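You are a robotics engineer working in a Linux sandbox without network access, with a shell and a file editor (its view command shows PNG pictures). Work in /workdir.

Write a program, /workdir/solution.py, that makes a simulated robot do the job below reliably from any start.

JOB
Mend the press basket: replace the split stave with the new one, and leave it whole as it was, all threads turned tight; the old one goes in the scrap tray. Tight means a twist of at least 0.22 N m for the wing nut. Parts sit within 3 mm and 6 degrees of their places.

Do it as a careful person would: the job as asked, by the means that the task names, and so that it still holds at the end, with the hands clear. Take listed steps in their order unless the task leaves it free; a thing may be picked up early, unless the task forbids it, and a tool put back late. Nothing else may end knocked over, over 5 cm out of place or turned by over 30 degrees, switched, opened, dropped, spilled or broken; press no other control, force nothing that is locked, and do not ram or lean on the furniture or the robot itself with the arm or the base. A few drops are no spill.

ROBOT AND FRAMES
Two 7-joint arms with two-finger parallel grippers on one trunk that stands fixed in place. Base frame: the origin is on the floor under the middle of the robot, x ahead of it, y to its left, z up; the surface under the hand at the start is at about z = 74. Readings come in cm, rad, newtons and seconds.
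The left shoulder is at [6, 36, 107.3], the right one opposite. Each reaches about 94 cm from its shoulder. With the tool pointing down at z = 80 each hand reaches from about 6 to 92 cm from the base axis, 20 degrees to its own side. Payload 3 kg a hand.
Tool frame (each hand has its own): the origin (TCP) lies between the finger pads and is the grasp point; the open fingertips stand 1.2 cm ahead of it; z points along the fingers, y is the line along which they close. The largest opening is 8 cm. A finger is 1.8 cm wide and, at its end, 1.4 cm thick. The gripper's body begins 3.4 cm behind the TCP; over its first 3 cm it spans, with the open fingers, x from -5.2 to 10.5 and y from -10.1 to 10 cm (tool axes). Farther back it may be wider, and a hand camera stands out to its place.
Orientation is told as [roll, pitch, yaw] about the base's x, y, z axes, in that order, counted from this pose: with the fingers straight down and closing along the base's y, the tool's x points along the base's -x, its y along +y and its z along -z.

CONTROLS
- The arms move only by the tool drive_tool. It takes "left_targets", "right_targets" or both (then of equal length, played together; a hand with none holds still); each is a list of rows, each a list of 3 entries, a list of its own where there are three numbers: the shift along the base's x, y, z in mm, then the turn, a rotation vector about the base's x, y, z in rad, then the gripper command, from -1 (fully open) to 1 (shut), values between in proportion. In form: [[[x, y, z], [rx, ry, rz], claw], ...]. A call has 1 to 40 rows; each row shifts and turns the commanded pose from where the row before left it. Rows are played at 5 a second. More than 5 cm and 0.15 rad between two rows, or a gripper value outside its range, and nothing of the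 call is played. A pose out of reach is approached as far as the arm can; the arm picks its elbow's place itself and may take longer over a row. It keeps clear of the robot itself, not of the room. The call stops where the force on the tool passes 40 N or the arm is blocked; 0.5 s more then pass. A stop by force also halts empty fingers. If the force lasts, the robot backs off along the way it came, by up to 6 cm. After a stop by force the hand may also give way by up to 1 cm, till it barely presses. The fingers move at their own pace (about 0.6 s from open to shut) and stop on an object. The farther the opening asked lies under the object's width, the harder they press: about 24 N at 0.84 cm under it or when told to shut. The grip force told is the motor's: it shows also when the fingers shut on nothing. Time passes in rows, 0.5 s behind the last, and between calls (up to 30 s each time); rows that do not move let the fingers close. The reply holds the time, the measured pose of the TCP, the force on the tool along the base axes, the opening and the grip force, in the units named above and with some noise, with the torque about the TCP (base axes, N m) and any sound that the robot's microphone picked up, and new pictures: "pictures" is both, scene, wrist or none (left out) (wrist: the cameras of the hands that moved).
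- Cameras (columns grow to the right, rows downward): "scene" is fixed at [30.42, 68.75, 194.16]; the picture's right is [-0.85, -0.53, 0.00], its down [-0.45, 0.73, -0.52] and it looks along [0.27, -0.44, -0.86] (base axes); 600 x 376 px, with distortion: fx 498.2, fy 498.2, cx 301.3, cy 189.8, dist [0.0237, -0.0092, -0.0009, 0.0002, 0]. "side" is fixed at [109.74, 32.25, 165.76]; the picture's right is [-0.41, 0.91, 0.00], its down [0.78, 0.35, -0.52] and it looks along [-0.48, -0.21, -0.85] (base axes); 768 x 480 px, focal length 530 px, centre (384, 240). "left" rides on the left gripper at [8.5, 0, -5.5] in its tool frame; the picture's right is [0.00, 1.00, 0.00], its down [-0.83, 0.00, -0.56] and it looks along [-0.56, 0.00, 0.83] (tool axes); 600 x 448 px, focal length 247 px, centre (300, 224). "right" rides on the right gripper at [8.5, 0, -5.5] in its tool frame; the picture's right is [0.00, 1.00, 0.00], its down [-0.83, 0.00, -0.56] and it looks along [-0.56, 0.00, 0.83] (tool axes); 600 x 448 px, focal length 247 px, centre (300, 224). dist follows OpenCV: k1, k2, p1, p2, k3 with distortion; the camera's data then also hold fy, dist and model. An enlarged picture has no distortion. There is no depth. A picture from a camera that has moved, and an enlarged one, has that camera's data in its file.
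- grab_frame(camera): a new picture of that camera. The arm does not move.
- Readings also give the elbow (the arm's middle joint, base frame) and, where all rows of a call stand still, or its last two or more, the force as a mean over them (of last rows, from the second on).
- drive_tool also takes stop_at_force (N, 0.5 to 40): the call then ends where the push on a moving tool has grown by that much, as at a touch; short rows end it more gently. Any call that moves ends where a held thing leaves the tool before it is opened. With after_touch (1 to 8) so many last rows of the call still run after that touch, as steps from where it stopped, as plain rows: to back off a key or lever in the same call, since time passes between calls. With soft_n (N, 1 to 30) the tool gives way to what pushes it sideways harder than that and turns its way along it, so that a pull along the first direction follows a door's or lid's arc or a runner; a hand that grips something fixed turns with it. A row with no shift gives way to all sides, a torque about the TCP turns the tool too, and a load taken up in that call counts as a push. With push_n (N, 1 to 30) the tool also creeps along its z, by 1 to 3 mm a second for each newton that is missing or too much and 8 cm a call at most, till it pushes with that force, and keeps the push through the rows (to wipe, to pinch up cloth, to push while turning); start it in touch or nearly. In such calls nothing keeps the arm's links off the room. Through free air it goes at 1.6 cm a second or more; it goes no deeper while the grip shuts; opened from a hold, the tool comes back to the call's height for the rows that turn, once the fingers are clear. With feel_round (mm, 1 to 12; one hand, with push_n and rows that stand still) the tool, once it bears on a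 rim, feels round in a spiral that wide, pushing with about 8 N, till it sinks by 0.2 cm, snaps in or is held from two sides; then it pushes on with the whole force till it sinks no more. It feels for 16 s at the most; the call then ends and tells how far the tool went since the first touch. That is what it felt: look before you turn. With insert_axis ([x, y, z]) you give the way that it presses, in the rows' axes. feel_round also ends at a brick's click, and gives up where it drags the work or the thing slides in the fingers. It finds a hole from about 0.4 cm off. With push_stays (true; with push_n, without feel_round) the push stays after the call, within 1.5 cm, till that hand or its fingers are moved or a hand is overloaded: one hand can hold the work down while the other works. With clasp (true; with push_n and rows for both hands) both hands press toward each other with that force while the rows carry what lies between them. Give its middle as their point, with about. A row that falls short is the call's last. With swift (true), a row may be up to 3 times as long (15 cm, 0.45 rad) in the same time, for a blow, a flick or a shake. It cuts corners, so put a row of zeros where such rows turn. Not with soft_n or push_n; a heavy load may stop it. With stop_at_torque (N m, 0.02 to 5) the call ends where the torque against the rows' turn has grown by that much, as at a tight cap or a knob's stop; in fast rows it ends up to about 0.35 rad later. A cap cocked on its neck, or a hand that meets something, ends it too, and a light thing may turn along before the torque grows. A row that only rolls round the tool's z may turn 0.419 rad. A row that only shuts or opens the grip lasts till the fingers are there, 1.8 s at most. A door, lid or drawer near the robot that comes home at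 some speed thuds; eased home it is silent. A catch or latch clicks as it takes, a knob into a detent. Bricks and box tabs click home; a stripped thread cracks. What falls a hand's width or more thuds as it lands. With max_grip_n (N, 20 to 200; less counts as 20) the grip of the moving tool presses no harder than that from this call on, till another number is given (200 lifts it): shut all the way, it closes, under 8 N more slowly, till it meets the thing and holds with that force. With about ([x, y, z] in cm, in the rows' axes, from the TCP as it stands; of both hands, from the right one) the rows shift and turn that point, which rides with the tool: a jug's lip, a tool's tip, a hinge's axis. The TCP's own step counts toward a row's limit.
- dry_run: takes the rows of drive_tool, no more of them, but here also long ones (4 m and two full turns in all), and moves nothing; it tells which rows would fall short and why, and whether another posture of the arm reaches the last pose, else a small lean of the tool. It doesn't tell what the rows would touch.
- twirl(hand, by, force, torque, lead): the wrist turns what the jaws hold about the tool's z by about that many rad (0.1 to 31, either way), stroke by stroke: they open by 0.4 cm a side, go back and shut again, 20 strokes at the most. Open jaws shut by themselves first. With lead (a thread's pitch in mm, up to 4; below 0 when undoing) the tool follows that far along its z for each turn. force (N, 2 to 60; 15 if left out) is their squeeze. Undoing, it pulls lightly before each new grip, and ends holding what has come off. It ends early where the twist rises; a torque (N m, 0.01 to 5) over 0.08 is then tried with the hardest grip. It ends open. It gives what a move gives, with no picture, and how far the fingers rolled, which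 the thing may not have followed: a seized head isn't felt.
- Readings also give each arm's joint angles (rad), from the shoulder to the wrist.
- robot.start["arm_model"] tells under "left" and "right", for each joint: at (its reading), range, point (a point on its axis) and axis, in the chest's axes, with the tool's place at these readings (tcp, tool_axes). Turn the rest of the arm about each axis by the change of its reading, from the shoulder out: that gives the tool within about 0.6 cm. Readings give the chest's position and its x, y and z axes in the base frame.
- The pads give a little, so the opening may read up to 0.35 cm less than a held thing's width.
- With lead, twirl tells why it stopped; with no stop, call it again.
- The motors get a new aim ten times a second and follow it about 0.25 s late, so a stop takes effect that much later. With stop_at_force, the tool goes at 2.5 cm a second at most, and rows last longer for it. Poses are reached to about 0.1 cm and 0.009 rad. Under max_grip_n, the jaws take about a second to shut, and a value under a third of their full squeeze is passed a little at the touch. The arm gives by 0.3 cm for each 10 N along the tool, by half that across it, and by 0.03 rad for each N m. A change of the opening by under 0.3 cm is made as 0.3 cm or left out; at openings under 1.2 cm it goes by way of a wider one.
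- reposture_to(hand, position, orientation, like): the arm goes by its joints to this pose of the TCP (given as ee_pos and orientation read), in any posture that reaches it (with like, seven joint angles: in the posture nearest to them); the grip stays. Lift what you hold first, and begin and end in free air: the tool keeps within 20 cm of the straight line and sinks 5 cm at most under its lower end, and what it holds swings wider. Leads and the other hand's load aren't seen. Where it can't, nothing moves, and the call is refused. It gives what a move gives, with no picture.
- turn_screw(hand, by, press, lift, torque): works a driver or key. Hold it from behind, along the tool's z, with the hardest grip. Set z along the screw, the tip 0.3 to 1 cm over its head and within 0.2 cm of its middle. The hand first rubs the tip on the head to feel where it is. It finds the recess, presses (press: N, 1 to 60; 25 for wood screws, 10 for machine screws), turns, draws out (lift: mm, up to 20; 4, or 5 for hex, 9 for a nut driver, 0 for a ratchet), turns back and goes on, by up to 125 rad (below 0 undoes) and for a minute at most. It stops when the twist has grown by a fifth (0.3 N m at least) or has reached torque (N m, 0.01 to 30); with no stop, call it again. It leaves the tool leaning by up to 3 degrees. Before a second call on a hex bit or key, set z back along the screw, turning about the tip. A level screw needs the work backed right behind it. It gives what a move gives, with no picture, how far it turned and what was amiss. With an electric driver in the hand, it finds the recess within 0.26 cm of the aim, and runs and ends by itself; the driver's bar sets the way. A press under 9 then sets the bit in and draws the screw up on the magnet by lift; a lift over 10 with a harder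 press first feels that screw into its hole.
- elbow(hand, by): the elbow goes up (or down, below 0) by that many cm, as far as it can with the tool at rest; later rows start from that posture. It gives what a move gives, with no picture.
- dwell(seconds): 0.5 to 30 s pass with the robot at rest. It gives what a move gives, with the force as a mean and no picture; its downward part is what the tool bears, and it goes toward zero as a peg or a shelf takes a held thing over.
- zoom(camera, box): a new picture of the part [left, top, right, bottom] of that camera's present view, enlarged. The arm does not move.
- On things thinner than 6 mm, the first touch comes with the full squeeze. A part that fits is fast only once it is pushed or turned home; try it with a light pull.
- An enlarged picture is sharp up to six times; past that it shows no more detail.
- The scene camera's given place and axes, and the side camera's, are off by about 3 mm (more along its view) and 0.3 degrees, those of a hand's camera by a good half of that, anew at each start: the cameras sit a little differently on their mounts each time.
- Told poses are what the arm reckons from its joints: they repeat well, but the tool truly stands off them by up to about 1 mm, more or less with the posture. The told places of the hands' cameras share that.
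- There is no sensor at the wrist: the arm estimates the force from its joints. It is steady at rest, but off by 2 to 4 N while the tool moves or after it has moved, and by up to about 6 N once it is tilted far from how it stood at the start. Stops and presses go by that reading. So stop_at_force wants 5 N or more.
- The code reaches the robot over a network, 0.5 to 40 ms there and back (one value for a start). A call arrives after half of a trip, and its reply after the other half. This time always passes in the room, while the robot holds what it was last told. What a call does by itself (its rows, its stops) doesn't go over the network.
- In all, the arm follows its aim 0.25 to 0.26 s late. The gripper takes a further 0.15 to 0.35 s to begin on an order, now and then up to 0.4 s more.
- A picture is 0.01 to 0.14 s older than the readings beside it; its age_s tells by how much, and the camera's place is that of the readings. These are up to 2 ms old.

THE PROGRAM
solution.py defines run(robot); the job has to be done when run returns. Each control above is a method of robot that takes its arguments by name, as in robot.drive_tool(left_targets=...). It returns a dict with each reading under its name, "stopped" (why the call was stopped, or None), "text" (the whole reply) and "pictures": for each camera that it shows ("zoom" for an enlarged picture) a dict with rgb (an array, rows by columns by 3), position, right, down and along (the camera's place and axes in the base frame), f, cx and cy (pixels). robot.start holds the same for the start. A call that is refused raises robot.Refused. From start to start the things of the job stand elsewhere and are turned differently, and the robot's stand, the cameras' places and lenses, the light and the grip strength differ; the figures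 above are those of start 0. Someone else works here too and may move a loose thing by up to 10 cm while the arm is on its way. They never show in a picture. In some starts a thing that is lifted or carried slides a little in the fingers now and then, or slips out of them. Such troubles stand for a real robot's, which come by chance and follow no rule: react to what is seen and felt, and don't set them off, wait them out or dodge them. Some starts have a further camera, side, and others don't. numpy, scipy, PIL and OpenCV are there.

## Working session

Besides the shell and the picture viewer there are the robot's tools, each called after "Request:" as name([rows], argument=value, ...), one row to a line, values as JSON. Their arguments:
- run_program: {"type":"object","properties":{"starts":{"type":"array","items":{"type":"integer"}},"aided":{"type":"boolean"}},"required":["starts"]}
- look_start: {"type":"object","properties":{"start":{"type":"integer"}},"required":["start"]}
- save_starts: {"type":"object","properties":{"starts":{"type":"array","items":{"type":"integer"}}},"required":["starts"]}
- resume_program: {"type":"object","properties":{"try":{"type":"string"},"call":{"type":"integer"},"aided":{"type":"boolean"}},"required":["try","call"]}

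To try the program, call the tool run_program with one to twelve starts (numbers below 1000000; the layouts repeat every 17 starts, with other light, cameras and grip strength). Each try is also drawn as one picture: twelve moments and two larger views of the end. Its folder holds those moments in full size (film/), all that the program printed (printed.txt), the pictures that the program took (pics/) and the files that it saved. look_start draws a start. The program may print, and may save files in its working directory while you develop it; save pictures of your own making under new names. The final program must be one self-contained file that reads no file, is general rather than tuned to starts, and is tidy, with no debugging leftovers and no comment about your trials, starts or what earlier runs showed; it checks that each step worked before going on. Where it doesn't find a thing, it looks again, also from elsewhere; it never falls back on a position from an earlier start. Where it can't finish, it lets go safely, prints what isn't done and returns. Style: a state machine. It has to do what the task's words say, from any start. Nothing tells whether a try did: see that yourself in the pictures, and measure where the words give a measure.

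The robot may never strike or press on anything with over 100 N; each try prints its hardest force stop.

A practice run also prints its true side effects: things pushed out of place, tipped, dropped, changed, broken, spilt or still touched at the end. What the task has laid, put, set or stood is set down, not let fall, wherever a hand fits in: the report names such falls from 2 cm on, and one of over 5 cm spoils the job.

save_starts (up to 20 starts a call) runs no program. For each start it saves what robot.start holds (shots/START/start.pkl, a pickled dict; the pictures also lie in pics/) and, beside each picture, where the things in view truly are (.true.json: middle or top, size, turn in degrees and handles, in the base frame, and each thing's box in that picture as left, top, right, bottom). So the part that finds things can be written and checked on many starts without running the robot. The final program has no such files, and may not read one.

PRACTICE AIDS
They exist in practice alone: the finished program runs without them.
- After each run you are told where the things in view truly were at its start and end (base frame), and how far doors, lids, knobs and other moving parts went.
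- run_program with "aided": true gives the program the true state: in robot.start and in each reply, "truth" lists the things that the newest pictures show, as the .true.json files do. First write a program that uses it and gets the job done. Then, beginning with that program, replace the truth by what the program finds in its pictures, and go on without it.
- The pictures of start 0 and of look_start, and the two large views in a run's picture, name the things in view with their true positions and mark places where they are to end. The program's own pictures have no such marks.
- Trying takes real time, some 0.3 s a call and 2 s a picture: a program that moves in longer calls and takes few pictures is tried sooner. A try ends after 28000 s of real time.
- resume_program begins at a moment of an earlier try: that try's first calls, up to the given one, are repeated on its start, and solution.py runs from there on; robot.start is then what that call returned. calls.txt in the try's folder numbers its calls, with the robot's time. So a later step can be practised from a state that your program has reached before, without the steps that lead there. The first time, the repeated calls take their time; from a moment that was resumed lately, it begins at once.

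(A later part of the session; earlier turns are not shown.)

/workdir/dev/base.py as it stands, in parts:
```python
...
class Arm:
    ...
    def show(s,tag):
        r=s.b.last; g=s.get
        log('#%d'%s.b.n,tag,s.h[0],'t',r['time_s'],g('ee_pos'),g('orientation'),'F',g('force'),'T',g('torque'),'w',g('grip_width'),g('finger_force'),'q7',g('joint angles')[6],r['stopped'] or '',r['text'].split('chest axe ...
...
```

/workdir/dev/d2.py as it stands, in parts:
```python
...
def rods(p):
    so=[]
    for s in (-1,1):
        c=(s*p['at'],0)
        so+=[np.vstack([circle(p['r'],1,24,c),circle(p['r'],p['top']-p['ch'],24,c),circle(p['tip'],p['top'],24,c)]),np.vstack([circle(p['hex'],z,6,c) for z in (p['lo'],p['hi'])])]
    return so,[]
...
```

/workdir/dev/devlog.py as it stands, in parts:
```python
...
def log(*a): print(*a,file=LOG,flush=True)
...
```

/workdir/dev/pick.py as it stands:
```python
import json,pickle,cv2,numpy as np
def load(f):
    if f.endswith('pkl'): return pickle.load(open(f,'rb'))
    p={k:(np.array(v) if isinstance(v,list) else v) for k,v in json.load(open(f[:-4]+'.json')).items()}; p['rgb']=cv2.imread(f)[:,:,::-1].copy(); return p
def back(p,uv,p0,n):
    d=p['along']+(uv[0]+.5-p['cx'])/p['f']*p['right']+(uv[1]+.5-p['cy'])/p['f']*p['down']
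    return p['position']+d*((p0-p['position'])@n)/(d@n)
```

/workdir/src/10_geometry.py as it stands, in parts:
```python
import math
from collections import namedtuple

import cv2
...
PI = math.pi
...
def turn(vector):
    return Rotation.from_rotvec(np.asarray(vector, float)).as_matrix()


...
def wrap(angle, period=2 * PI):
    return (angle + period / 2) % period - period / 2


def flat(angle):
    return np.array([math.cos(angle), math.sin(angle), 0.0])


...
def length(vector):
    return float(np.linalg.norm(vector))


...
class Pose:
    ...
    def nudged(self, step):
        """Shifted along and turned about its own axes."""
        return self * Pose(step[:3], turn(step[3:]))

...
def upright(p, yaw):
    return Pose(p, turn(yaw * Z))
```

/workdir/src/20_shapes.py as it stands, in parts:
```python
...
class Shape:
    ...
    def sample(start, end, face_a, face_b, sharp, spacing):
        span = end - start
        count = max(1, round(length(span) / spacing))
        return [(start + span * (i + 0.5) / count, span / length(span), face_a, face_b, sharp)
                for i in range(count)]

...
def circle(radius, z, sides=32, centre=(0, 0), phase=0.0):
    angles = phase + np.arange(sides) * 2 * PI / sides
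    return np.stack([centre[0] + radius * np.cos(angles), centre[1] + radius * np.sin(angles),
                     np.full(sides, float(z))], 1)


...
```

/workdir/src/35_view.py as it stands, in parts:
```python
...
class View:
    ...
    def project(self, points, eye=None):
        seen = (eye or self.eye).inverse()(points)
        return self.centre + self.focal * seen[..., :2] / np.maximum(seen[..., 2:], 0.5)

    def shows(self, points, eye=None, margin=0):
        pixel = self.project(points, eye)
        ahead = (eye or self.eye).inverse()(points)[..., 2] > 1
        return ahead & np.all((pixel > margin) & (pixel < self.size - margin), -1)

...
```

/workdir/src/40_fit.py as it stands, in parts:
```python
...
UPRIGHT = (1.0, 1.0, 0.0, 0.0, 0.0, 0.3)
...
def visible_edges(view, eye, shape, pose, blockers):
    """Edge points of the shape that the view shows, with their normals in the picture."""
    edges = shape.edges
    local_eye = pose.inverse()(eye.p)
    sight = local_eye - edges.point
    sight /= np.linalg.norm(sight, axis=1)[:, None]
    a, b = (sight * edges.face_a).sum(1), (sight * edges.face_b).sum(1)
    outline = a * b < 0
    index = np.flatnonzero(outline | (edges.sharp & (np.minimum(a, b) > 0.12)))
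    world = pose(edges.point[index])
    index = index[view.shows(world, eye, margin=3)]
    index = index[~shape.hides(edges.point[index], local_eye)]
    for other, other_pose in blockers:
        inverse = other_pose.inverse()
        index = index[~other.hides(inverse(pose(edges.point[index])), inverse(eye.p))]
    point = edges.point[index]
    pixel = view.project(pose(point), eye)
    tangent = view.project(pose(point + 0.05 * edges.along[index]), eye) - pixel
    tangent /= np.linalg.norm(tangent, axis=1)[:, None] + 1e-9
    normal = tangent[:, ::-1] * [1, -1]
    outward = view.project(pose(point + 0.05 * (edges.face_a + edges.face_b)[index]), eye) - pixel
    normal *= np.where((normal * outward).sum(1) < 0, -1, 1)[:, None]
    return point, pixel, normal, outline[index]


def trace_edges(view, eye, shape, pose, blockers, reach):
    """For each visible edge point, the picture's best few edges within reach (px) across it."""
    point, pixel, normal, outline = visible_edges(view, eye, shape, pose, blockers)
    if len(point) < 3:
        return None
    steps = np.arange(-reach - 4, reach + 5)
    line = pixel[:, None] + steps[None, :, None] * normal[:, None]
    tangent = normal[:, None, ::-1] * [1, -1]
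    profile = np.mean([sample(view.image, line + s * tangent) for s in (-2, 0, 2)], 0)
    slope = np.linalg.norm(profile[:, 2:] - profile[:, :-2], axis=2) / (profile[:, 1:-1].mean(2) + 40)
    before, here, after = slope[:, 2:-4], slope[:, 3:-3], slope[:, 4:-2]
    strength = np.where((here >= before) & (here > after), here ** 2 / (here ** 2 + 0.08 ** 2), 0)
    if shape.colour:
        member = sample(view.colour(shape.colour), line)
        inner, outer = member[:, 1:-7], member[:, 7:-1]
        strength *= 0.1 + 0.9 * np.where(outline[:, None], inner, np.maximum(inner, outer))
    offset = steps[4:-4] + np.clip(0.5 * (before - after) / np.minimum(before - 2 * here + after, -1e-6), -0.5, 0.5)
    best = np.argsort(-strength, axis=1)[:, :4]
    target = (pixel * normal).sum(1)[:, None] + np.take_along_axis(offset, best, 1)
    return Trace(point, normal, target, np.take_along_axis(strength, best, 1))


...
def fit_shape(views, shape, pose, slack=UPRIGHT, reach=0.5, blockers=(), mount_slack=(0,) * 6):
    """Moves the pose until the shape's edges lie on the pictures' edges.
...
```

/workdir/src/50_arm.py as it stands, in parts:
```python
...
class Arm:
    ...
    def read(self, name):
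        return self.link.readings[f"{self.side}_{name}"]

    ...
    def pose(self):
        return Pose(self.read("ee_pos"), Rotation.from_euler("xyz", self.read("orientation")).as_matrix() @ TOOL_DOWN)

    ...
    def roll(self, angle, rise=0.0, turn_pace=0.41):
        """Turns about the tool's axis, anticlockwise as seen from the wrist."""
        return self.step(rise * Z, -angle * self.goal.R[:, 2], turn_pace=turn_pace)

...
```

View /workdir/dev/t.png

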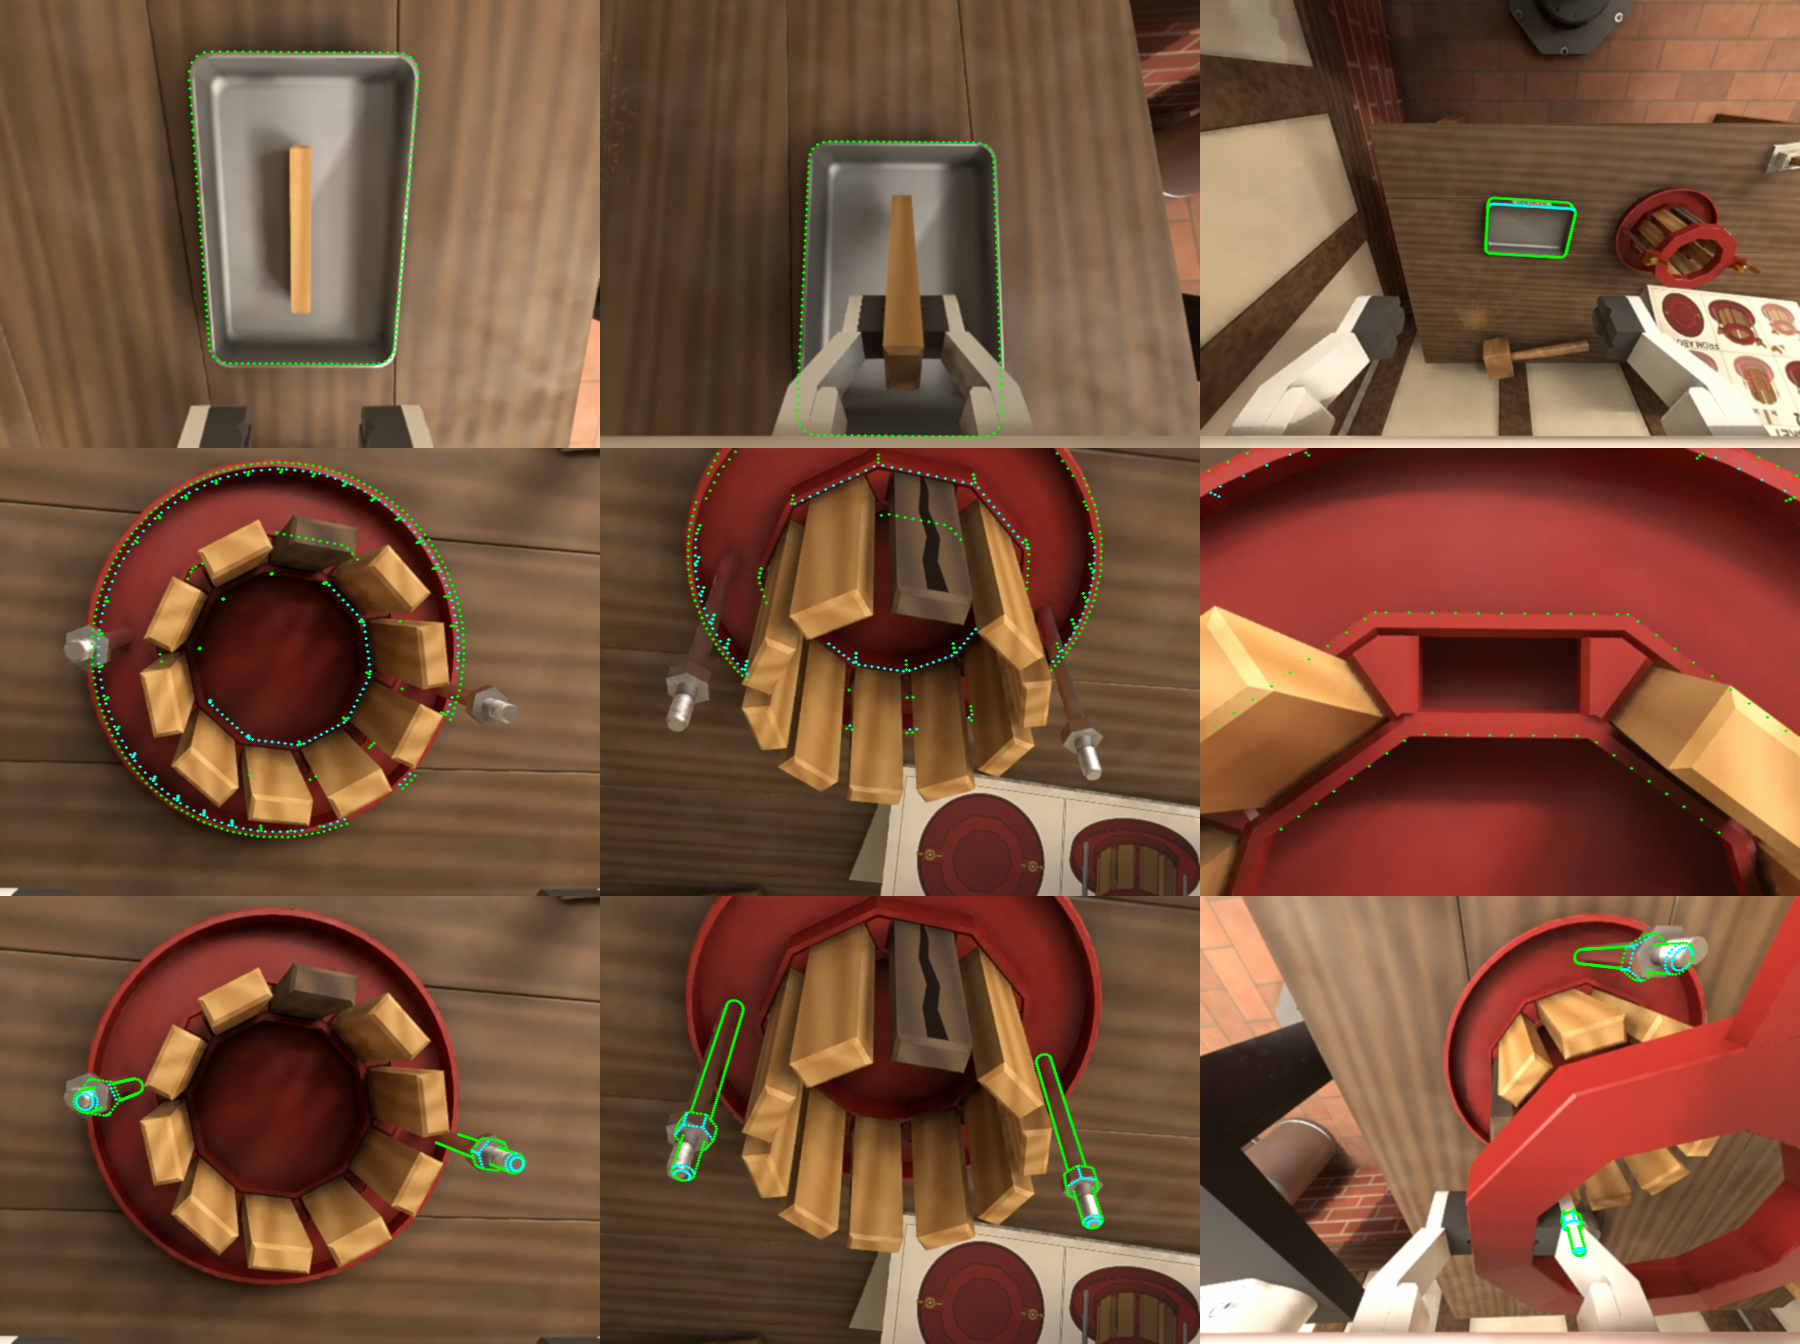

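```bash
cd /workdir; cat > dev/col.py <<'E'
exec(open('dev/dims.py').read())
import glob
rng=np.random.default_rng(0)
def px(v,P):
    P=P[v.shows(P,margin=2)]; q=v.project(P)
    if len(P)==0: return np.zeros((0,3))
    c=sample(v.image,q[None])[0]+4
    return np.stack([np.log(c[:,0]/c[:,1]),np.log(c[:,1]/c[:,2]),np.log(c[:,1])],1)
pl=np.full((700,1000,3),255,'u1'); stats={}
cols=dict(table=(40,70,110),red=(0,0,255),brass=(0,200,255),wood=(120,200,120),old=(0,0,0),white=(255,180,0),tray=(130,130,130),floor=(255,0,255))
def add(n,c):
    stats.setdefault(n,[]).append(c)
for s in range(9):
  base={}
  for f in sorted(glob.glob(f'runs/008_start{s}/pic_*.pkl')):
    p=load(f); v=View(p); T={}
    for t in p['truth']: T.setdefault(t['name'],[]).append(t)
    if p['tag'] in('surveyL','surveyR'):
        P=rng.uniform([56,-45,74],[80,60,74],(3000,3)); c=px(v,P); base[p['hand']]=np.median(c,0); print(s,p['hand'],base[p['hand']].round(2),end='; ')
        add('floor',px(v,rng.uniform([10,-20,0],[40,60,0],(60,3)))-base[p['hand']]) if s!=1 else 0
    b=base[p['hand']]
    if p['tag'] in ('surveyR',) and 'basket scrap' in T:
        t=T['basket scrap'][0]; add('tray',px(v,upright(t['top'],math.radians(t['yaw']))(rng.uniform([-7,-2,2],[7,3,2],(60,3))))-b)
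    if p['tag'] in ('cal',):
        t=T['top hoop'][0]; a=rng.uniform(0,7,30); add('red',px(v,np.array(t['centre'])+np.stack([5.8*np.cos(a),5.8*np.sin(a),a*0+.8],1))-b)
    if p['tag'] in ('cal','nut'):
        for t in T.get('wing nut',[]): add('brass',px(v,upright(t['centre'],math.radians(t['yaw']))(np.array([[x,0,z] for x in(-1.6,-1.3,1.3,1.6) for z in(0,.5)]+[[0,.65,0],[0,-.65,0]])))-b)
    if p['tag'] in ('new','newabove','surveyL'):
        t=T['new stave'][0]; o=upright(t['centre'],math.radians(t['yaw']))
        add('wood',px(v,o(rng.uniform([-.8,-.2,-2],[.8,.2,4.5],(20,3))))-b)
        if p['tag']!='surveyL':
            P=o(np.array([[x,y,-5] for x in(-2.8,2.8) for y in (-2.2,2.2)]));add('white',px(v,P)-b)
            a=rng.uniform(0,7,30); add('table',px(v,o(np.stack([7*np.cos(a),7*np.sin(a),a*0-5.8],1)))-b)
  print()
for s,n in ((7,'007_start7/pic_052_open.pkl'),):
    p=load('runs/'+n); v=View(p); pass
for n,c in stats.items():
    c=np.vstack(c); print(n,len(c),[np.percentile(c[:,i],[5,25,50,75,95]).round(2).tolist() for i in range(3)])
    for q in c: cv2.circle(pl,(int(300+q[0]*450),int(400-q[1]*300)),2,cols[n],-1)
cv2.line(pl,(300,0),(300,700),(0,0,0)); cv2.line(pl,(0,400),(1000,400),(0,0,0)); cv2.imwrite('dev/t.png',pl)
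E
python dev/col.py
```

```text
0 left [0.28 0.32 4.23]; 0 right [0.27 0.3  4.02]; 
1 left [0.3  0.3  4.18]; 1 right [0.25 0.26 4.15]; 
2 left [0.32 0.34 4.08]; 2 right [0.3  0.39 4.05]; 
3 left [0.31 0.34 4.24]; 3 right [0.33 0.34 4.17]; 
4 left [0.34 0.33 4.16]; 4 right [0.32 0.33 4.12]; 
5 left [0.28 0.3  4.33]; 5 right [0.29 0.3  4.06]; 
6 left [0.31 0.33 4.11]; 6 right [0.27 0.3  4.42]; 
7 left [0.29 0.33 4.38]; 7 right [0.3  0.36 4.29]; 
8 left [0.28 0.27 3.94]; 8 right [0.24 0.23 4.04]; 
floor 960 [[-0.19, 0.06, 0.1, 0.12, 0.15], [-0.22, -0.07, -0.04, -0.03, 0.01], [-0.8, -0.21, 0.05, 0.32, 0.49]]
wood 540 [[-0.05, 0.0, 0.03, 0.06, 0.08], [0.13, 0.18, 0.22, 0.26, 0.31], [0.45, 0.64, 0.78, 0.9, 1.07]]
tray 540 [[-0.23, -0.22, -0.21, -0.21, -0.19], [-0.23, -0.22, -0.21, -0.2, -0.18], [0.02, 0.16, 0.25, 0.3, 0.41]]
red 810 [[0.32, 0.71, 0.8, 0.84, 0.89], [-0.24, -0.19, -0.16, -0.13, -0.1], [-0.45, -0.29, -0.19, -0.05, 0.45]]
brass 574 [[-0.02, 0.11, 0.24, 0.48, 0.71], [0.3, 0.83, 1.04, 1.26, 1.53], [-0.73, -0.36, -0.12, 0.24, 0.92]]
white 72 [[-0.31, -0.28, -0.22, -0.19, -0.14], [-0.33, -0.23, -0.2, -0.17, -0.11], [0.7, 1.07, 1.2, 1.31, 1.45]]
table 458 [[-0.04, -0.02, -0.01, -0.0, 0.02], [-0.06, -0.03, -0.02, 0.0, 0.04], [0.11, 0.27, 0.37, 0.48, 0.63]]
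```

View /workdir/dev/t.png

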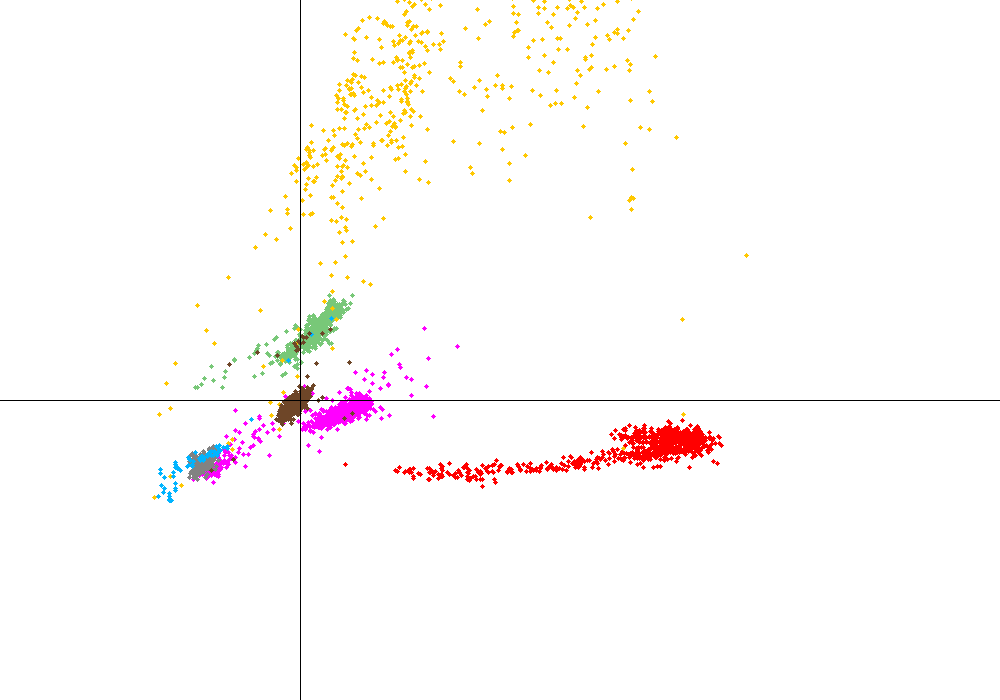

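```bash
cd /workdir; mkdir -p old; cp -r src old/src_v0; cat > src/20_shapes.py <<'E'
# --------------------------------------------------------------------------------------
# Shapes: unions of convex solids, with points sampled along their edges and inside them
# --------------------------------------------------------------------------------------
Edges = namedtuple("Edges", "point along face_a face_b sharp colour")
Filling = namedtuple("Filling", "point colour")


class Shape:
    def __init__(self, planes, edges=None, filling=None):
        self.planes, self.edges, self.filling = planes, edges, filling

    def __add__(self, other):
        return Shape(self.planes + other.planes,
                     Edges(*map(np.concatenate, zip(self.edges, other.edges))),
                     Filling(*map(np.concatenate, zip(self.filling, other.filling))))

    def placed(self, pose):
        planes = []
        for plane in self.planes:
            normal = plane[:, :3] @ pose.R.T
            planes.append(np.column_stack([normal, plane[:, 3] - normal @ pose.p]))
        point, along, face_a, face_b, sharp, colour = self.edges
        edges = Edges(pose(point), along @ pose.R.T, face_a @ pose.R.T, face_b @ pose.R.T, sharp, colour)
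        return Shape(planes, edges, Filling(pose(self.filling.point), self.filling.colour))

    def contains(self, points, margin=1e-4):
        return np.any([(points @ p[:, :3].T + p[:, 3]).max(-1) < margin for p in self.planes], 0)

    def hides(self, points, eye):
        """Which points lie behind a solid, seen from the eye."""
        rays = eye - points
        reach = np.linalg.norm(rays, axis=1)
        rays = rays / reach[:, None]
        hidden = np.zeros(len(points), bool)
        for planes in self.planes:
            depth = planes[:, :3] @ points.T + planes[:, 3:] + 0.004
            rate = planes[:, :3] @ rays.T
            at = -depth / np.where(abs(rate) < 1e-9, 1e-9, rate)
            enter = np.where(rate < -1e-9, at, 0).max(0)
            leave = np.where(rate >= -1e-9, at, np.inf).min(0)
            hidden |= np.minimum(leave, reach) > np.maximum(enter, 0.02)
        return hidden


def along_edge(start, end, face_a, face_b, sharp, colour, spacing):
    span = end - start
    count = max(1, round(length(span) / spacing))
    return [(start + span * (i + 0.5) / count, span / length(span), face_a, face_b, sharp, colour)
            for i in range(count)]


def solid_shape(solids, spacing, colour="", marks=()):
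    """solids: the corners of each convex solid; marks: closed outlines that lie on a top face."""
    hulls = [ConvexHull(solid) for solid in solids]
    shape = Shape([np.unique(hull.equations.round(6), axis=0) for hull in hulls])
    rows = []
    for hull in hulls:
        for i, (corners, others) in enumerate(zip(hull.simplices, hull.neighbors)):
            for k, j in enumerate(others):
                a, b = hull.equations[i, :3], hull.equations[j, :3]
                if j > i and a @ b < 0.9999:
                    rows += along_edge(*hull.points[np.delete(corners, k)], a, b, a @ b < 0.9, colour, spacing)
    edges = Edges(*map(np.array, zip(*rows)))

    # Edges that are buried, or are nearly flat seams between two solids, do not show.
    angles = (np.arange(48) + 0.37)[:, None, None] * PI / 24
    around = np.cos(angles) * edges.face_a + np.sin(angles) * np.cross(edges.along, edges.face_a)
    filled = shape.contains(edges.point + 0.01 * around).sum(0)
    exposed = np.where(edges.sharp, (filled < 46) & (abs(filled - 24) > 2), filled <= 24)
    rows = [row for row, shown in zip(rows, exposed) if shown]
    for outline in marks:
        for start, end in zip(outline, np.roll(outline, -1, 0)):
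            rows += along_edge(start, end, Z, Z, True, colour, spacing)
    shape.edges = Edges(*map(np.array, zip(*rows)))

    inside = np.vstack([0.25 * hull.points.mean(0) + 0.75 * (0.85 * hull.points[corners].mean(0) + 0.15 * hull.points[corners[0]])
                        for hull in hulls for corners in hull.simplices])
    shape.filling = Filling(inside, np.full(len(inside), colour))
    return shape


def circle(radius, z, sides=32, centre=(0, 0)):
    angles = np.arange(sides) * 2 * PI / sides
    return np.stack([centre[0] + radius * np.cos(angles), centre[1] + radius * np.sin(angles),
                     np.full(sides, float(z))], 1)


def decagon(apothem, z):
    return circle(apothem / math.cos(PI / 10), z, 10)


def rectangle(half_x, half_y, z, centre=(0, 0)):
    return np.array([[centre[0] + a * half_x, centre[1] + b * half_y, z]
                     for a, b in ((-1, -1), (1, -1), (1, 1), (-1, 1))], float)


def block(half_x, half_y, low, high, centre=(0, 0)):
    return np.vstack([rectangle(half_x, half_y, z, centre) for z in (low, high)])


def cylinder(radius, low, high, sides=32, centre=(0, 0)):
    return np.vstack([circle(radius, z, sides, centre) for z in (low, high)])


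def ring(outlines):
    """The convex segments of a ring, from the outlines through its section's corners."""
    stack = np.array(outlines)
    return [np.vstack([stack[:, i - 1], stack[:, i]]) for i in range(stack.shape[1])]


E
python - <<'E'
s=open('/workdir/src/20_shapes.py').read()
a=s.index("    inside = np.vstack([0.25"); b=s.index("    shape.filling =")
s=s[:a]+'''    corners = np.vstack(solids)
    inside = np.random.default_rng(0).uniform(corners.min(0), corners.max(0), (4000, 3))
    inside = inside[shape.contains(inside, -0.12)][:40]
'''+s[b:]
open('/workdir/src/20_shapes.py','w').write(s)
E
cat > src/30_parts.py <<'E'
# --------------------------------------------------------------------------------------
# The parts. Each has its origin under its middle; the basket's x runs through the two rods.
# --------------------------------------------------------------------------------------
ROD_OFFSET, ROD_TOP = 8.6, 12.8
STAVE_LENGTH, STAVE_WIDTH, STAVE_THICKNESS = 10.0, 2.7, 1.2
STAVE_CIRCLE, STAVE_SEAT, HOLDER_SEAT = 5.8, 1.0, 0.8
HOOP_SEAT, HOOP_HEIGHT, HOOP_WALL = 9.8, 1.6, 2.3
NUT_SEAT, NUT_PERCH, NUT_SPAN, NUT_HUB, THREAD_PITCH = 11.4, 12.15, 4.2, 1.8, 0.125
PAN_RADIUS = 10.6
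TRAY_HALF, TRAY_FLOOR, TRAY_RIM = np.array([9.0, 6.0]), 0.4, 3.2

RODS_AT = [(side * ROD_OFFSET, 0) for side in (1, -1)]
SLOTS = [upright(STAVE_CIRCLE * flat(a) + STAVE_SEAT * Z, a + PI / 2) for a in (np.arange(10) + 0.5) * PI / 5]
WING = [(0.7, 0.2), (1.2, 0.3), (2.1, 1.2), (2.1, 2.1), (1.8, 2.4), (1.2, 2.3), (0.7, 1.2)]
STAVE_CORNERS = np.vstack([block(1.35, 0.6, 0.2, 9.8), block(1.15, 0.4, 0, 10)])

NUT = solid_shape([cylinder(NUT_HUB / 2, 0, 1.2)]
                  + [np.array([[side * x, y, z] for x, z in WING for y in (-0.225, 0.225)]) for side in (1, -1)],
                  0.12, "brass", [circle(0.425, 1.2, 16)])
HOOP = solid_shape(ring([decagon(6.95, 0), decagon(6.95, 1.6), decagon(4.65, 1.6), decagon(4.65, 0)])
                   + [block(1.4, 1.1, 1.0, 1.6, (side * 8.3, 0)) for side in (1, -1)],
                   0.3, "red", [circle(0.61, 1.6, 16, at) for at in RODS_AT])
PAN = (solid_shape(ring([circle(10.6, 0, 36), circle(10.6, 2.2, 36), circle(10.3, 2.2, 36), circle(10.3, 0, 36)])
                   + ring([decagon(6.8, 0), decagon(6.8, 2.4), decagon(4.7, 2.4), decagon(4.7, 0)])
                   + [cylinder(10.35, 0, 1.0, 36)], 0.5, "red")
       + solid_shape([cylinder(0.4, 1.0, 10.3, 12, at) for at in RODS_AT], 1.0)
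       + solid_shape([cylinder(0.82, 10.2, 10.8, 6, at) for at in RODS_AT]
                     + [np.vstack([cylinder(0.4, 10.7, 12.65, 24, at), circle(0.3, ROD_TOP, 24, at)]) for at in RODS_AT],
                     0.15, "grey"))
STAVE = solid_shape([STAVE_CORNERS], 0.4, "wood")
OLD_STAVE = solid_shape([STAVE_CORNERS], 0.4, "weathered")
ANY_STAVE = solid_shape([STAVE_CORNERS], 0.4)
HOLDER = solid_shape([block(3.2, 2.55, -HOLDER_SEAT, 0), block(2.45, 1.35, -0.1, 1.6)], 0.3, "white")
TRAY = solid_shape([np.vstack([cylinder(1.1, 0, TRAY_RIM, 16, corner[:2])
                               for corner in rectangle(*(TRAY_HALF - 1.1), 0)])], 0.4, "grey")
HOOP_ON_BASKET = upright(HOOP_SEAT * Z, 0)


def on_rod(rod, height, yaw=0.0):
    return upright((*RODS_AT[rod], height), yaw)


def finger_shape(width):
    """What the hand hides from its own camera, in the tool's frame."""
    near, solids = width / 2, [block(3.0, 10, -5, -3.4, (-2.1, 0))]
    for side in (1, -1):
        solids.append(block(1.0, 0.8, -1.5, 1.4, (0, side * (near + 0.78))))
        solids.append(np.vstack([rectangle(1.0, 0.9, -1.0, (0, side * (near + 0.95))),
                                 rectangle(1.0, 1.1 + 0.04 * width, -3.6, (0, side * (1.7 + 0.52 * width)))]))
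    return solid_shape(solids, 5.0)


E
rm -f src/35_view.py; cat > src/35_view.py <<'E'
# --------------------------------------------------------------------------------------
# Pictures. Colours are told by log(r/g), log(g/b) and log(g), each against the table's.
# --------------------------------------------------------------------------------------
def sample(image, pixels):
    grid = np.asarray(pixels - 0.5, np.float32)
    return cv2.remap(image, grid[..., 0], grid[..., 1], cv2.INTER_LINEAR, borderMode=cv2.BORDER_REPLICATE)


def ramp(value, zero, one):
    return np.clip((value - zero) / (one - zero), 0, 1).astype(np.float32)


def tone_of(image):
    r, g, b = cv2.split(np.log(image + 4))
    return cv2.merge([r - g, g - b, g])


COLOURS = {
    "": lambda rg, gb, light: np.ones_like(light),
    "red": lambda rg, gb, light: ramp(rg - gb, 0.25, 0.5),
    "brass": lambda rg, gb, light: ramp(gb, 0.4, 0.65),
    "wood": lambda rg, gb, light: ramp(gb - 0.5 * rg, 0.07, 0.15) * ramp(gb, 0.75, 0.5),
    "weathered": lambda rg, gb, light: ramp(rg + gb, -0.03, -0.12) * ramp(rg + gb, -0.4, -0.3),
    "grey": lambda rg, gb, light: ramp(rg + gb, -0.18, -0.3),
    "white": lambda rg, gb, light: ramp(rg + gb, -0.15, -0.28) * ramp(light, 0.45, 0.8),
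    "table": lambda rg, gb, light: ramp(abs(rg - gb), 0.11, 0.07) * ramp(abs(rg + gb), 0.25, 0.15),
}


class View:
    def __init__(self, picture, mount=np.zeros(6), table_tone=np.zeros(3), blockers=()):
        axes = np.stack([picture["right"], picture["down"], picture["along"]], 1)
        self.eye = Pose(picture["position"], Rotation.from_matrix(axes).as_matrix()).nudged(mount)
        self.focal = float(picture["f"])
        self.centre = np.array([picture["cx"], picture["cy"]], float)
        self.image = cv2.GaussianBlur(picture["rgb"].astype(np.float32), (0, 0), 0.7)
        self.size = np.array(self.image.shape[1::-1])
        self.table_tone = table_tone
        self.blockers = list(blockers)
        self.maps = {}

    def project(self, points, eye=None):
        seen = (eye or self.eye).inverse()(points)
        return self.centre + self.focal * seen[..., :2] / np.maximum(seen[..., 2:], 0.5)

    def shows(self, points, eye=None, margin=0):
        pixel = self.project(points, eye)
        ahead = (eye or self.eye).inverse()(points)[..., 2] > 1
        return ahead & np.all((pixel > margin) & (pixel < self.size - margin), -1)

    def colour(self, name):
        """How well each pixel fits the named colour, from 0 to 1."""
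        if name not in self.maps:
            self.maps[name] = COLOURS[name](*cv2.split(tone_of(self.image) - np.float32(self.table_tone)))
        return self.maps[name]

    @cached_property
    def unblocked(self):
        """A coarse mask of the pixels that the hand and its load leave free."""
        columns, rows = np.meshgrid(np.arange(2, self.size[0], 4), np.arange(2, self.size[1], 4))
        slopes = (np.stack([columns.ravel(), rows.ravel()], 1) - self.centre) / self.focal
        far = self.eye(100 * np.column_stack([slopes, np.ones(len(slopes))]))
        hidden = np.zeros(len(far), bool)
        for blocker in self.blockers:
            hidden |= blocker.hides(far, self.eye.p)
        return cv2.erode((~hidden).reshape(rows.shape).astype(np.float32), np.ones((3, 3)))

    def spread(self, image, grid):
        """The image's values at a grid of points, and which of these points the view shows."""
        pixels = self.project(grid)
        return sample(image, pixels), self.shows(grid) & (sample(self.unblocked, pixels / 4) > 0.9)


def level_grid(centre, half, cell, z):
    steps = np.arange(-half, half + 1) * cell
    x, y = np.meshgrid(centre[0] + steps, centre[1] + steps, indexing="ij")
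    return np.stack([x, y, np.full_like(x, z)], -1)


def colour_from_above(views, colour, grid):
    """The mean fit to a colour over the views that show each point of the grid."""
    values, shown = map(np.array, zip(*(view.spread(view.colour(colour), grid) for view in views)))
    return ((values * shown).sum(0) / np.maximum(shown.sum(0), 1)).astype(np.float32)


def scan(views, shape, centre, radius, cell, period=PI, count=4):
    """The places round centre, on its level, where the shape's colours fit best: (score, pose) pairs."""
    probes = []
    colours = [colour for colour in np.unique(shape.filling.colour) if colour]
    footprint = shape.edges.point[:, :2]
    corners = footprint[ConvexHull(footprint).vertices]
    spokes = circle(1, 0, 24)
    furthest = (corners @ spokes[:, :2].T).argmax(0)
    surround = np.column_stack([corners[furthest], np.full(24, shape.edges.point[:, 2].min())]) + 1.2 * spokes
    for colour in colours:
        inside = shape.filling.point[shape.filling.colour == colour]
        inside = inside[::math.ceil(len(inside) / 60)]
        probes += [(point, colour, 1 / len(inside) / len(colours)) for point in inside]
        probes += [(point, colour, -1 / len(surround) / len(colours)) for point in surround]
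    extent = np.linalg.norm(surround[:, :2], axis=1).max()
    half, pad = math.ceil(radius / cell), math.ceil(extent / cell) + 1
    size = 2 * half + 1
    layers = {}
    best, best_yaw = np.full((size, size), -1, np.float32), np.zeros((size, size))
    for yaw in np.arange(0, period, 1.6 * cell / extent):
        total = np.zeros((size, size), np.float32)
        turned = turn(yaw * Z)
        for point, colour, weight in probes:
            i, j, k = np.rint(turned @ point / cell).astype(int)
            if (colour, k) not in layers:
                layers[colour, k] = colour_from_above(views, colour, level_grid(centre, half + pad, cell, centre[2] + k * cell))
            total += np.float32(weight) * layers[colour, k][pad + i:pad + i + size, pad + j:pad + j + size]
        best_yaw[total > best] = yaw
        best = np.maximum(best, total)
    grid, found = level_grid(centre, half, cell, centre[2]), []
    for _ in range(count):
        peak = np.unravel_index(best.argmax(), best.shape)
        found.append((float(best[peak]), upright(grid[peak], best_yaw[peak])))
        best[np.linalg.norm(grid - grid[peak], axis=2) < 0.6 * extent] = -1
    return found


E
python - <<'E'
s=open('/workdir/src/40_fit.py').read()
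s=s.replace('''    for other, other_pose in blockers:
        inverse = other_pose.inverse()
        index = index[~other.hides(inverse(pose(edges.point[index])), inverse(eye.p))]
''','''    for blocker in blockers:
        index = index[~blocker.hides(pose(edges.point[index]), eye.p)]
''').replace("return point, pixel, normal, outline[index]","return point, pixel, normal, outline[index], edges.colour[index]").replace("point, pixel, normal, outline = visible_edges","point, pixel, normal, outline, colours = visible_edges")
s=s.replace('''    if shape.colour:
        member = sample(view.colour(shape.colour), line)
        inner, outer = member[:, 1:-7], member[:, 7:-1]
        strength *= 0.1 + 0.9 * np.where(outline[:, None], inner, np.maximum(inner, outer))
''','''    member = np.zeros(line.shape[:2])
    for colour in np.unique(colours):
        member[colours == colour] = sample(view.colour(colour), line[colours == colour])
    inner, outer = member[:, 1:-7], member[:, 7:-1]
    strength *= 0.1 + 0.9 * np.where(outline[:, None], inner, np.maximum(inner, outer))
''')
open('/workdir/src/40_fit.py','w').write(s)
s=open('/workdir/src/10_geometry.py').read()
s=s.replace("from collections import namedtuple\n","from collections import Counter, namedtuple\nfrom functools import cached_property\n")
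open('/workdir/src/10_geometry.py','w').write(s)
E
cat > dev/lib.py <<'E'
import sys,glob,time; sys.path.insert(0,'dev')
from pick import load
t0=time.time()
for f in ('10_geometry','20_shapes','30_parts','35_view','40_fit'): exec(open(f'src/{f}.py').read())
def draw(view,shapes,eye=None,bl=()):
    im=np.clip(view.image,0,255).astype('u1')[:,:,::-1].copy()
    for shape in shapes:
        pt,px,n,o,c=visible_edges(view,eye or view.eye,shape,Pose(),list(bl)+view.blockers)
        for q,oo in zip(px,o): cv2.circle(im,(int((q[0]-.5)*16),int((q[1]-.5)*16)),14,(0,255,0) if oo else (255,255,0),-1,cv2.LINE_AA,4)
    return im
def tile(ims,n,out='dev/t.png',sc=1):
    ims=[cv2.resize(i,None,fx=sc,fy=sc,interpolation=cv2.INTER_AREA) for i in ims]
    while len(ims)%n: ims.append(ims[0]*0)
    cv2.imwrite(out,np.vstack([np.hstack(ims[i:i+n]) for i in range(0,len(ims),n)]))
def mkview(p,tone=np.zeros(3),mount=np.zeros(6)):
    return View(p,mount,tone,[finger_shape(p['width']).placed(Pose(p['tcp'],p['R']))])
def tabletone(v):
    t,s=v.spread(tone_of(v.image),level_grid((68,10),45,1,74)[33:58]); return np.median(t[s],0)
def truth(p,n): return [t for t in p['truth'] if t['name']==n]
E
cat > dev/p1.py <<'E'
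exec(open('dev/lib.py').read()); print('build',time.time()-t0)
full=PAN+HOOP.placed(HOOP_ON_BASKET)+NUT.placed(on_rod(0,NUT_SEAT))+NUT.placed(on_rod(1,NUT_SEAT))
for s in SLOTS: full=full+ANY_STAVE.placed(s)
held=STAVE+HOLDER
ims=[];maps=[]
for s in range(9):
    ps=[load(f) for f in sorted(glob.glob(f'runs/008_start{s}/pic_*survey[LR].pkl'))]
    vs=[mkview(p) for p in ps]
    for v in vs: v.table_tone=tabletone(v)
    shapes=[]
    for name,sh,z,cell,sl in (('juice pan',full,74,.6,(1,1,1,0,0,.2)),('new stave',held,74.8,.4,UPRIGHT),('basket scrap',TRAY,74,.6,UPRIGHT)):
        t1=time.time(); c=scan(vs,sh,(62,0,z),55,cell,count=3); t2=time.time()
        fs=[fit_shape(vs,sh,p,sl,1.0) for sc,p in c]
        T=[t for p in ps for t in truth(p,name)][0]; tc=np.array(T.get('centre',T.get('top')))
        print(s,name,'%.1f %.1f'%(t2-t1,time.time()-t2),[(round(sc,2),round(f.support,2),round(length((f.pose.p-tc)[:2]),1)) for (sc,p),f in zip(c,fs)],round(fs[0].pose.p[2],2),round(math.degrees(wrap(fs[0].pose.yaw-math.radians(T['yaw']),PI)),1))
        shapes.append(sh.placed(fs[0].pose))
    if s<2: ims+=[draw(v,shapes)*(0.5+0.5*cv2.resize(v.unblocked,(600,448)))[...,None] for v in vs]
    g=level_grid((62,10),80,1,74); m=np.max([a*b for a,b in (v.spread(v.colour('table'),g) for v in vs)],0)
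    maps.append((m[25:135][::-1,::-1]*255).astype('u1'))
tile(ims,2); tile(maps,3,'dev/t2.png',2)
E
python dev/p1.py
```

```text
build 0.7723603248596191
0 juice pan 0.3 0.3 [(0.38, 0.72, 0.2), (0.36, 0.26, 19.4), (0.33, 0.22, 19.2)] 74.1 -0.4
0 new stave 0.5 0.0 [(0.69, 0.52, 0.9), (0.51, 0.29, 2.3), (0.5, 0.28, 37.1)] 74.8 88.5
0 basket scrap 0.1 0.0 [(0.86, 0.39, 2.4), (0.84, 0.19, 54.4), (0.82, 0.35, 65.3)] 74.0 20.3
1 juice pan 0.3 0.3 [(0.37, 0.58, 0.3), (0.32, 0.18, 31.7), (0.32, 0.25, 36.8)] 74.35 -0.4
1 new stave 0.5 0.0 [(0.67, 0.55, 0.1), (0.47, 0.33, 28.4), (0.47, 0.37, 42.6)] 74.8 -8.2
1 basket scrap 0.1 0.0 [(0.86, 0.31, 2.2), (0.86, 0.4, 65.8), (0.76, 0.29, 56.3)] 74.0 38.2
2 juice pan 0.3 0.3 [(0.33, 0.74, 0.2), (0.33, 0.2, 31.5), (0.33, 0.09, 37.4)] 73.64 0.2
2 new stave 0.6 0.0 [(0.73, 0.62, 0.4), (0.47, 0.35, 44.5), (0.43, 0.38, 68.8)] 74.8 5.9
2 basket scrap 0.1 0.0 [(0.91, 0.35, 72.3), (0.87, 0.29, 2.1), (0.83, 0.32, 60.4)] 74.0 -77.1
3 juice pan 0.3 0.3 [(0.38, 0.46, 0.4), (0.32, 0.15, 16.3), (0.31, 0.2, 17.3)] 73.55 -44.3
3 new stave 0.5 0.0 [(0.73, 0.48, 0.9), (0.5, 0.33, 2.1), (0.47, 0.33, 26.2)] 74.8 82.2
3 basket scrap 0.1 0.0 [(0.9, 0.35, 56.9), (0.87, 0.28, 1.6), (0.85, 0.2, 45.0)] 74.0 -64.2
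4 juice pan 0.3 0.3 [(0.37, 0.68, 0.3), (0.35, 0.19, 32.2), (0.33, 0.24, 23.1)] 74.18 -0.2
4 new stave 0.5 0.0 [(0.71, 0.68, 0.2), (0.5, 0.24, 35.7), (0.5, 0.27, 37.4)] 74.8 0.9
4 basket scrap 0.1 0.0 [(0.94, 0.31, 2.6), (0.75, 0.42, 74.0), (0.72, 0.18, 6.9)] 74.0 48.7
5 juice pan 0.3 0.3 [(0.35, 0.16, 27.7), (0.34, 0.18, 24.6), (0.34, 0.2, 18.4)] 73.7 -28.4
5 new stave 0.5 0.0 [(0.7, 0.5, 0.1), (0.5, 0.29, 41.9), (0.45, 0.25, 43.1)] 74.8 -10.1
5 basket scrap 0.1 0.0 [(0.86, 0.33, 75.3), (0.86, 0.31, 2.4), (0.8, 0.39, 80.5)] 74.0 -69.2
6 juice pan 0.3 0.3 [(0.39, 0.19, 27.0), (0.35, 0.2, 27.1), (0.35, 0.18, 35.7)] 73.16 -12.1
6 new stave 0.5 0.0 [(0.68, 0.59, 0.3), (0.5, 0.22, 46.0), (0.49, 0.38, 27.2)] 74.8 16.7
6 basket scrap 0.1 0.0 [(0.85, 0.28, 4.0), (0.67, 0.67, 75.9), (0.65, 0.35, 56.4)] 74.0 38.3
7 juice pan 0.3 0.3 [(0.39, 0.75, 0.2), (0.33, 0.09, 37.5), (0.31, 0.19, 26.4)] 74.03 -0.4
7 new stave 0.5 0.0 [(0.71, 0.71, 0.1), (0.48, 0.31, 39.0), (0.44, 0.25, 37.7)] 74.8 -1.5
7 basket scrap 0.1 0.0 [(0.88, 0.3, 60.8), (0.87, 0.29, 2.0), (0.77, 0.2, 52.4)] 74.0 -77.1
8 juice pan 0.3 0.3 [(0.35, 0.69, 0.4), (0.33, 0.26, 16.6), (0.33, 0.22, 22.1)] 74.29 0.4
8 new stave 0.5 0.0 [(0.74, 0.65, 0.3), (0.54, 0.33, 2.2), (0.5, 0.24, 21.0)] 74.8 -0.6
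8 basket scrap 0.1 0.0 [(0.9, 0.32, 57.7), (0.86, 0.42, 1.4), (0.83, 0.41, 47.8)] 74.0 -65.2[ WARN:0@12.602] global loadsave.cpp:1063 imwrite_ Unsupported depth image for selected encoder is fallbacked to CV_8U.
```

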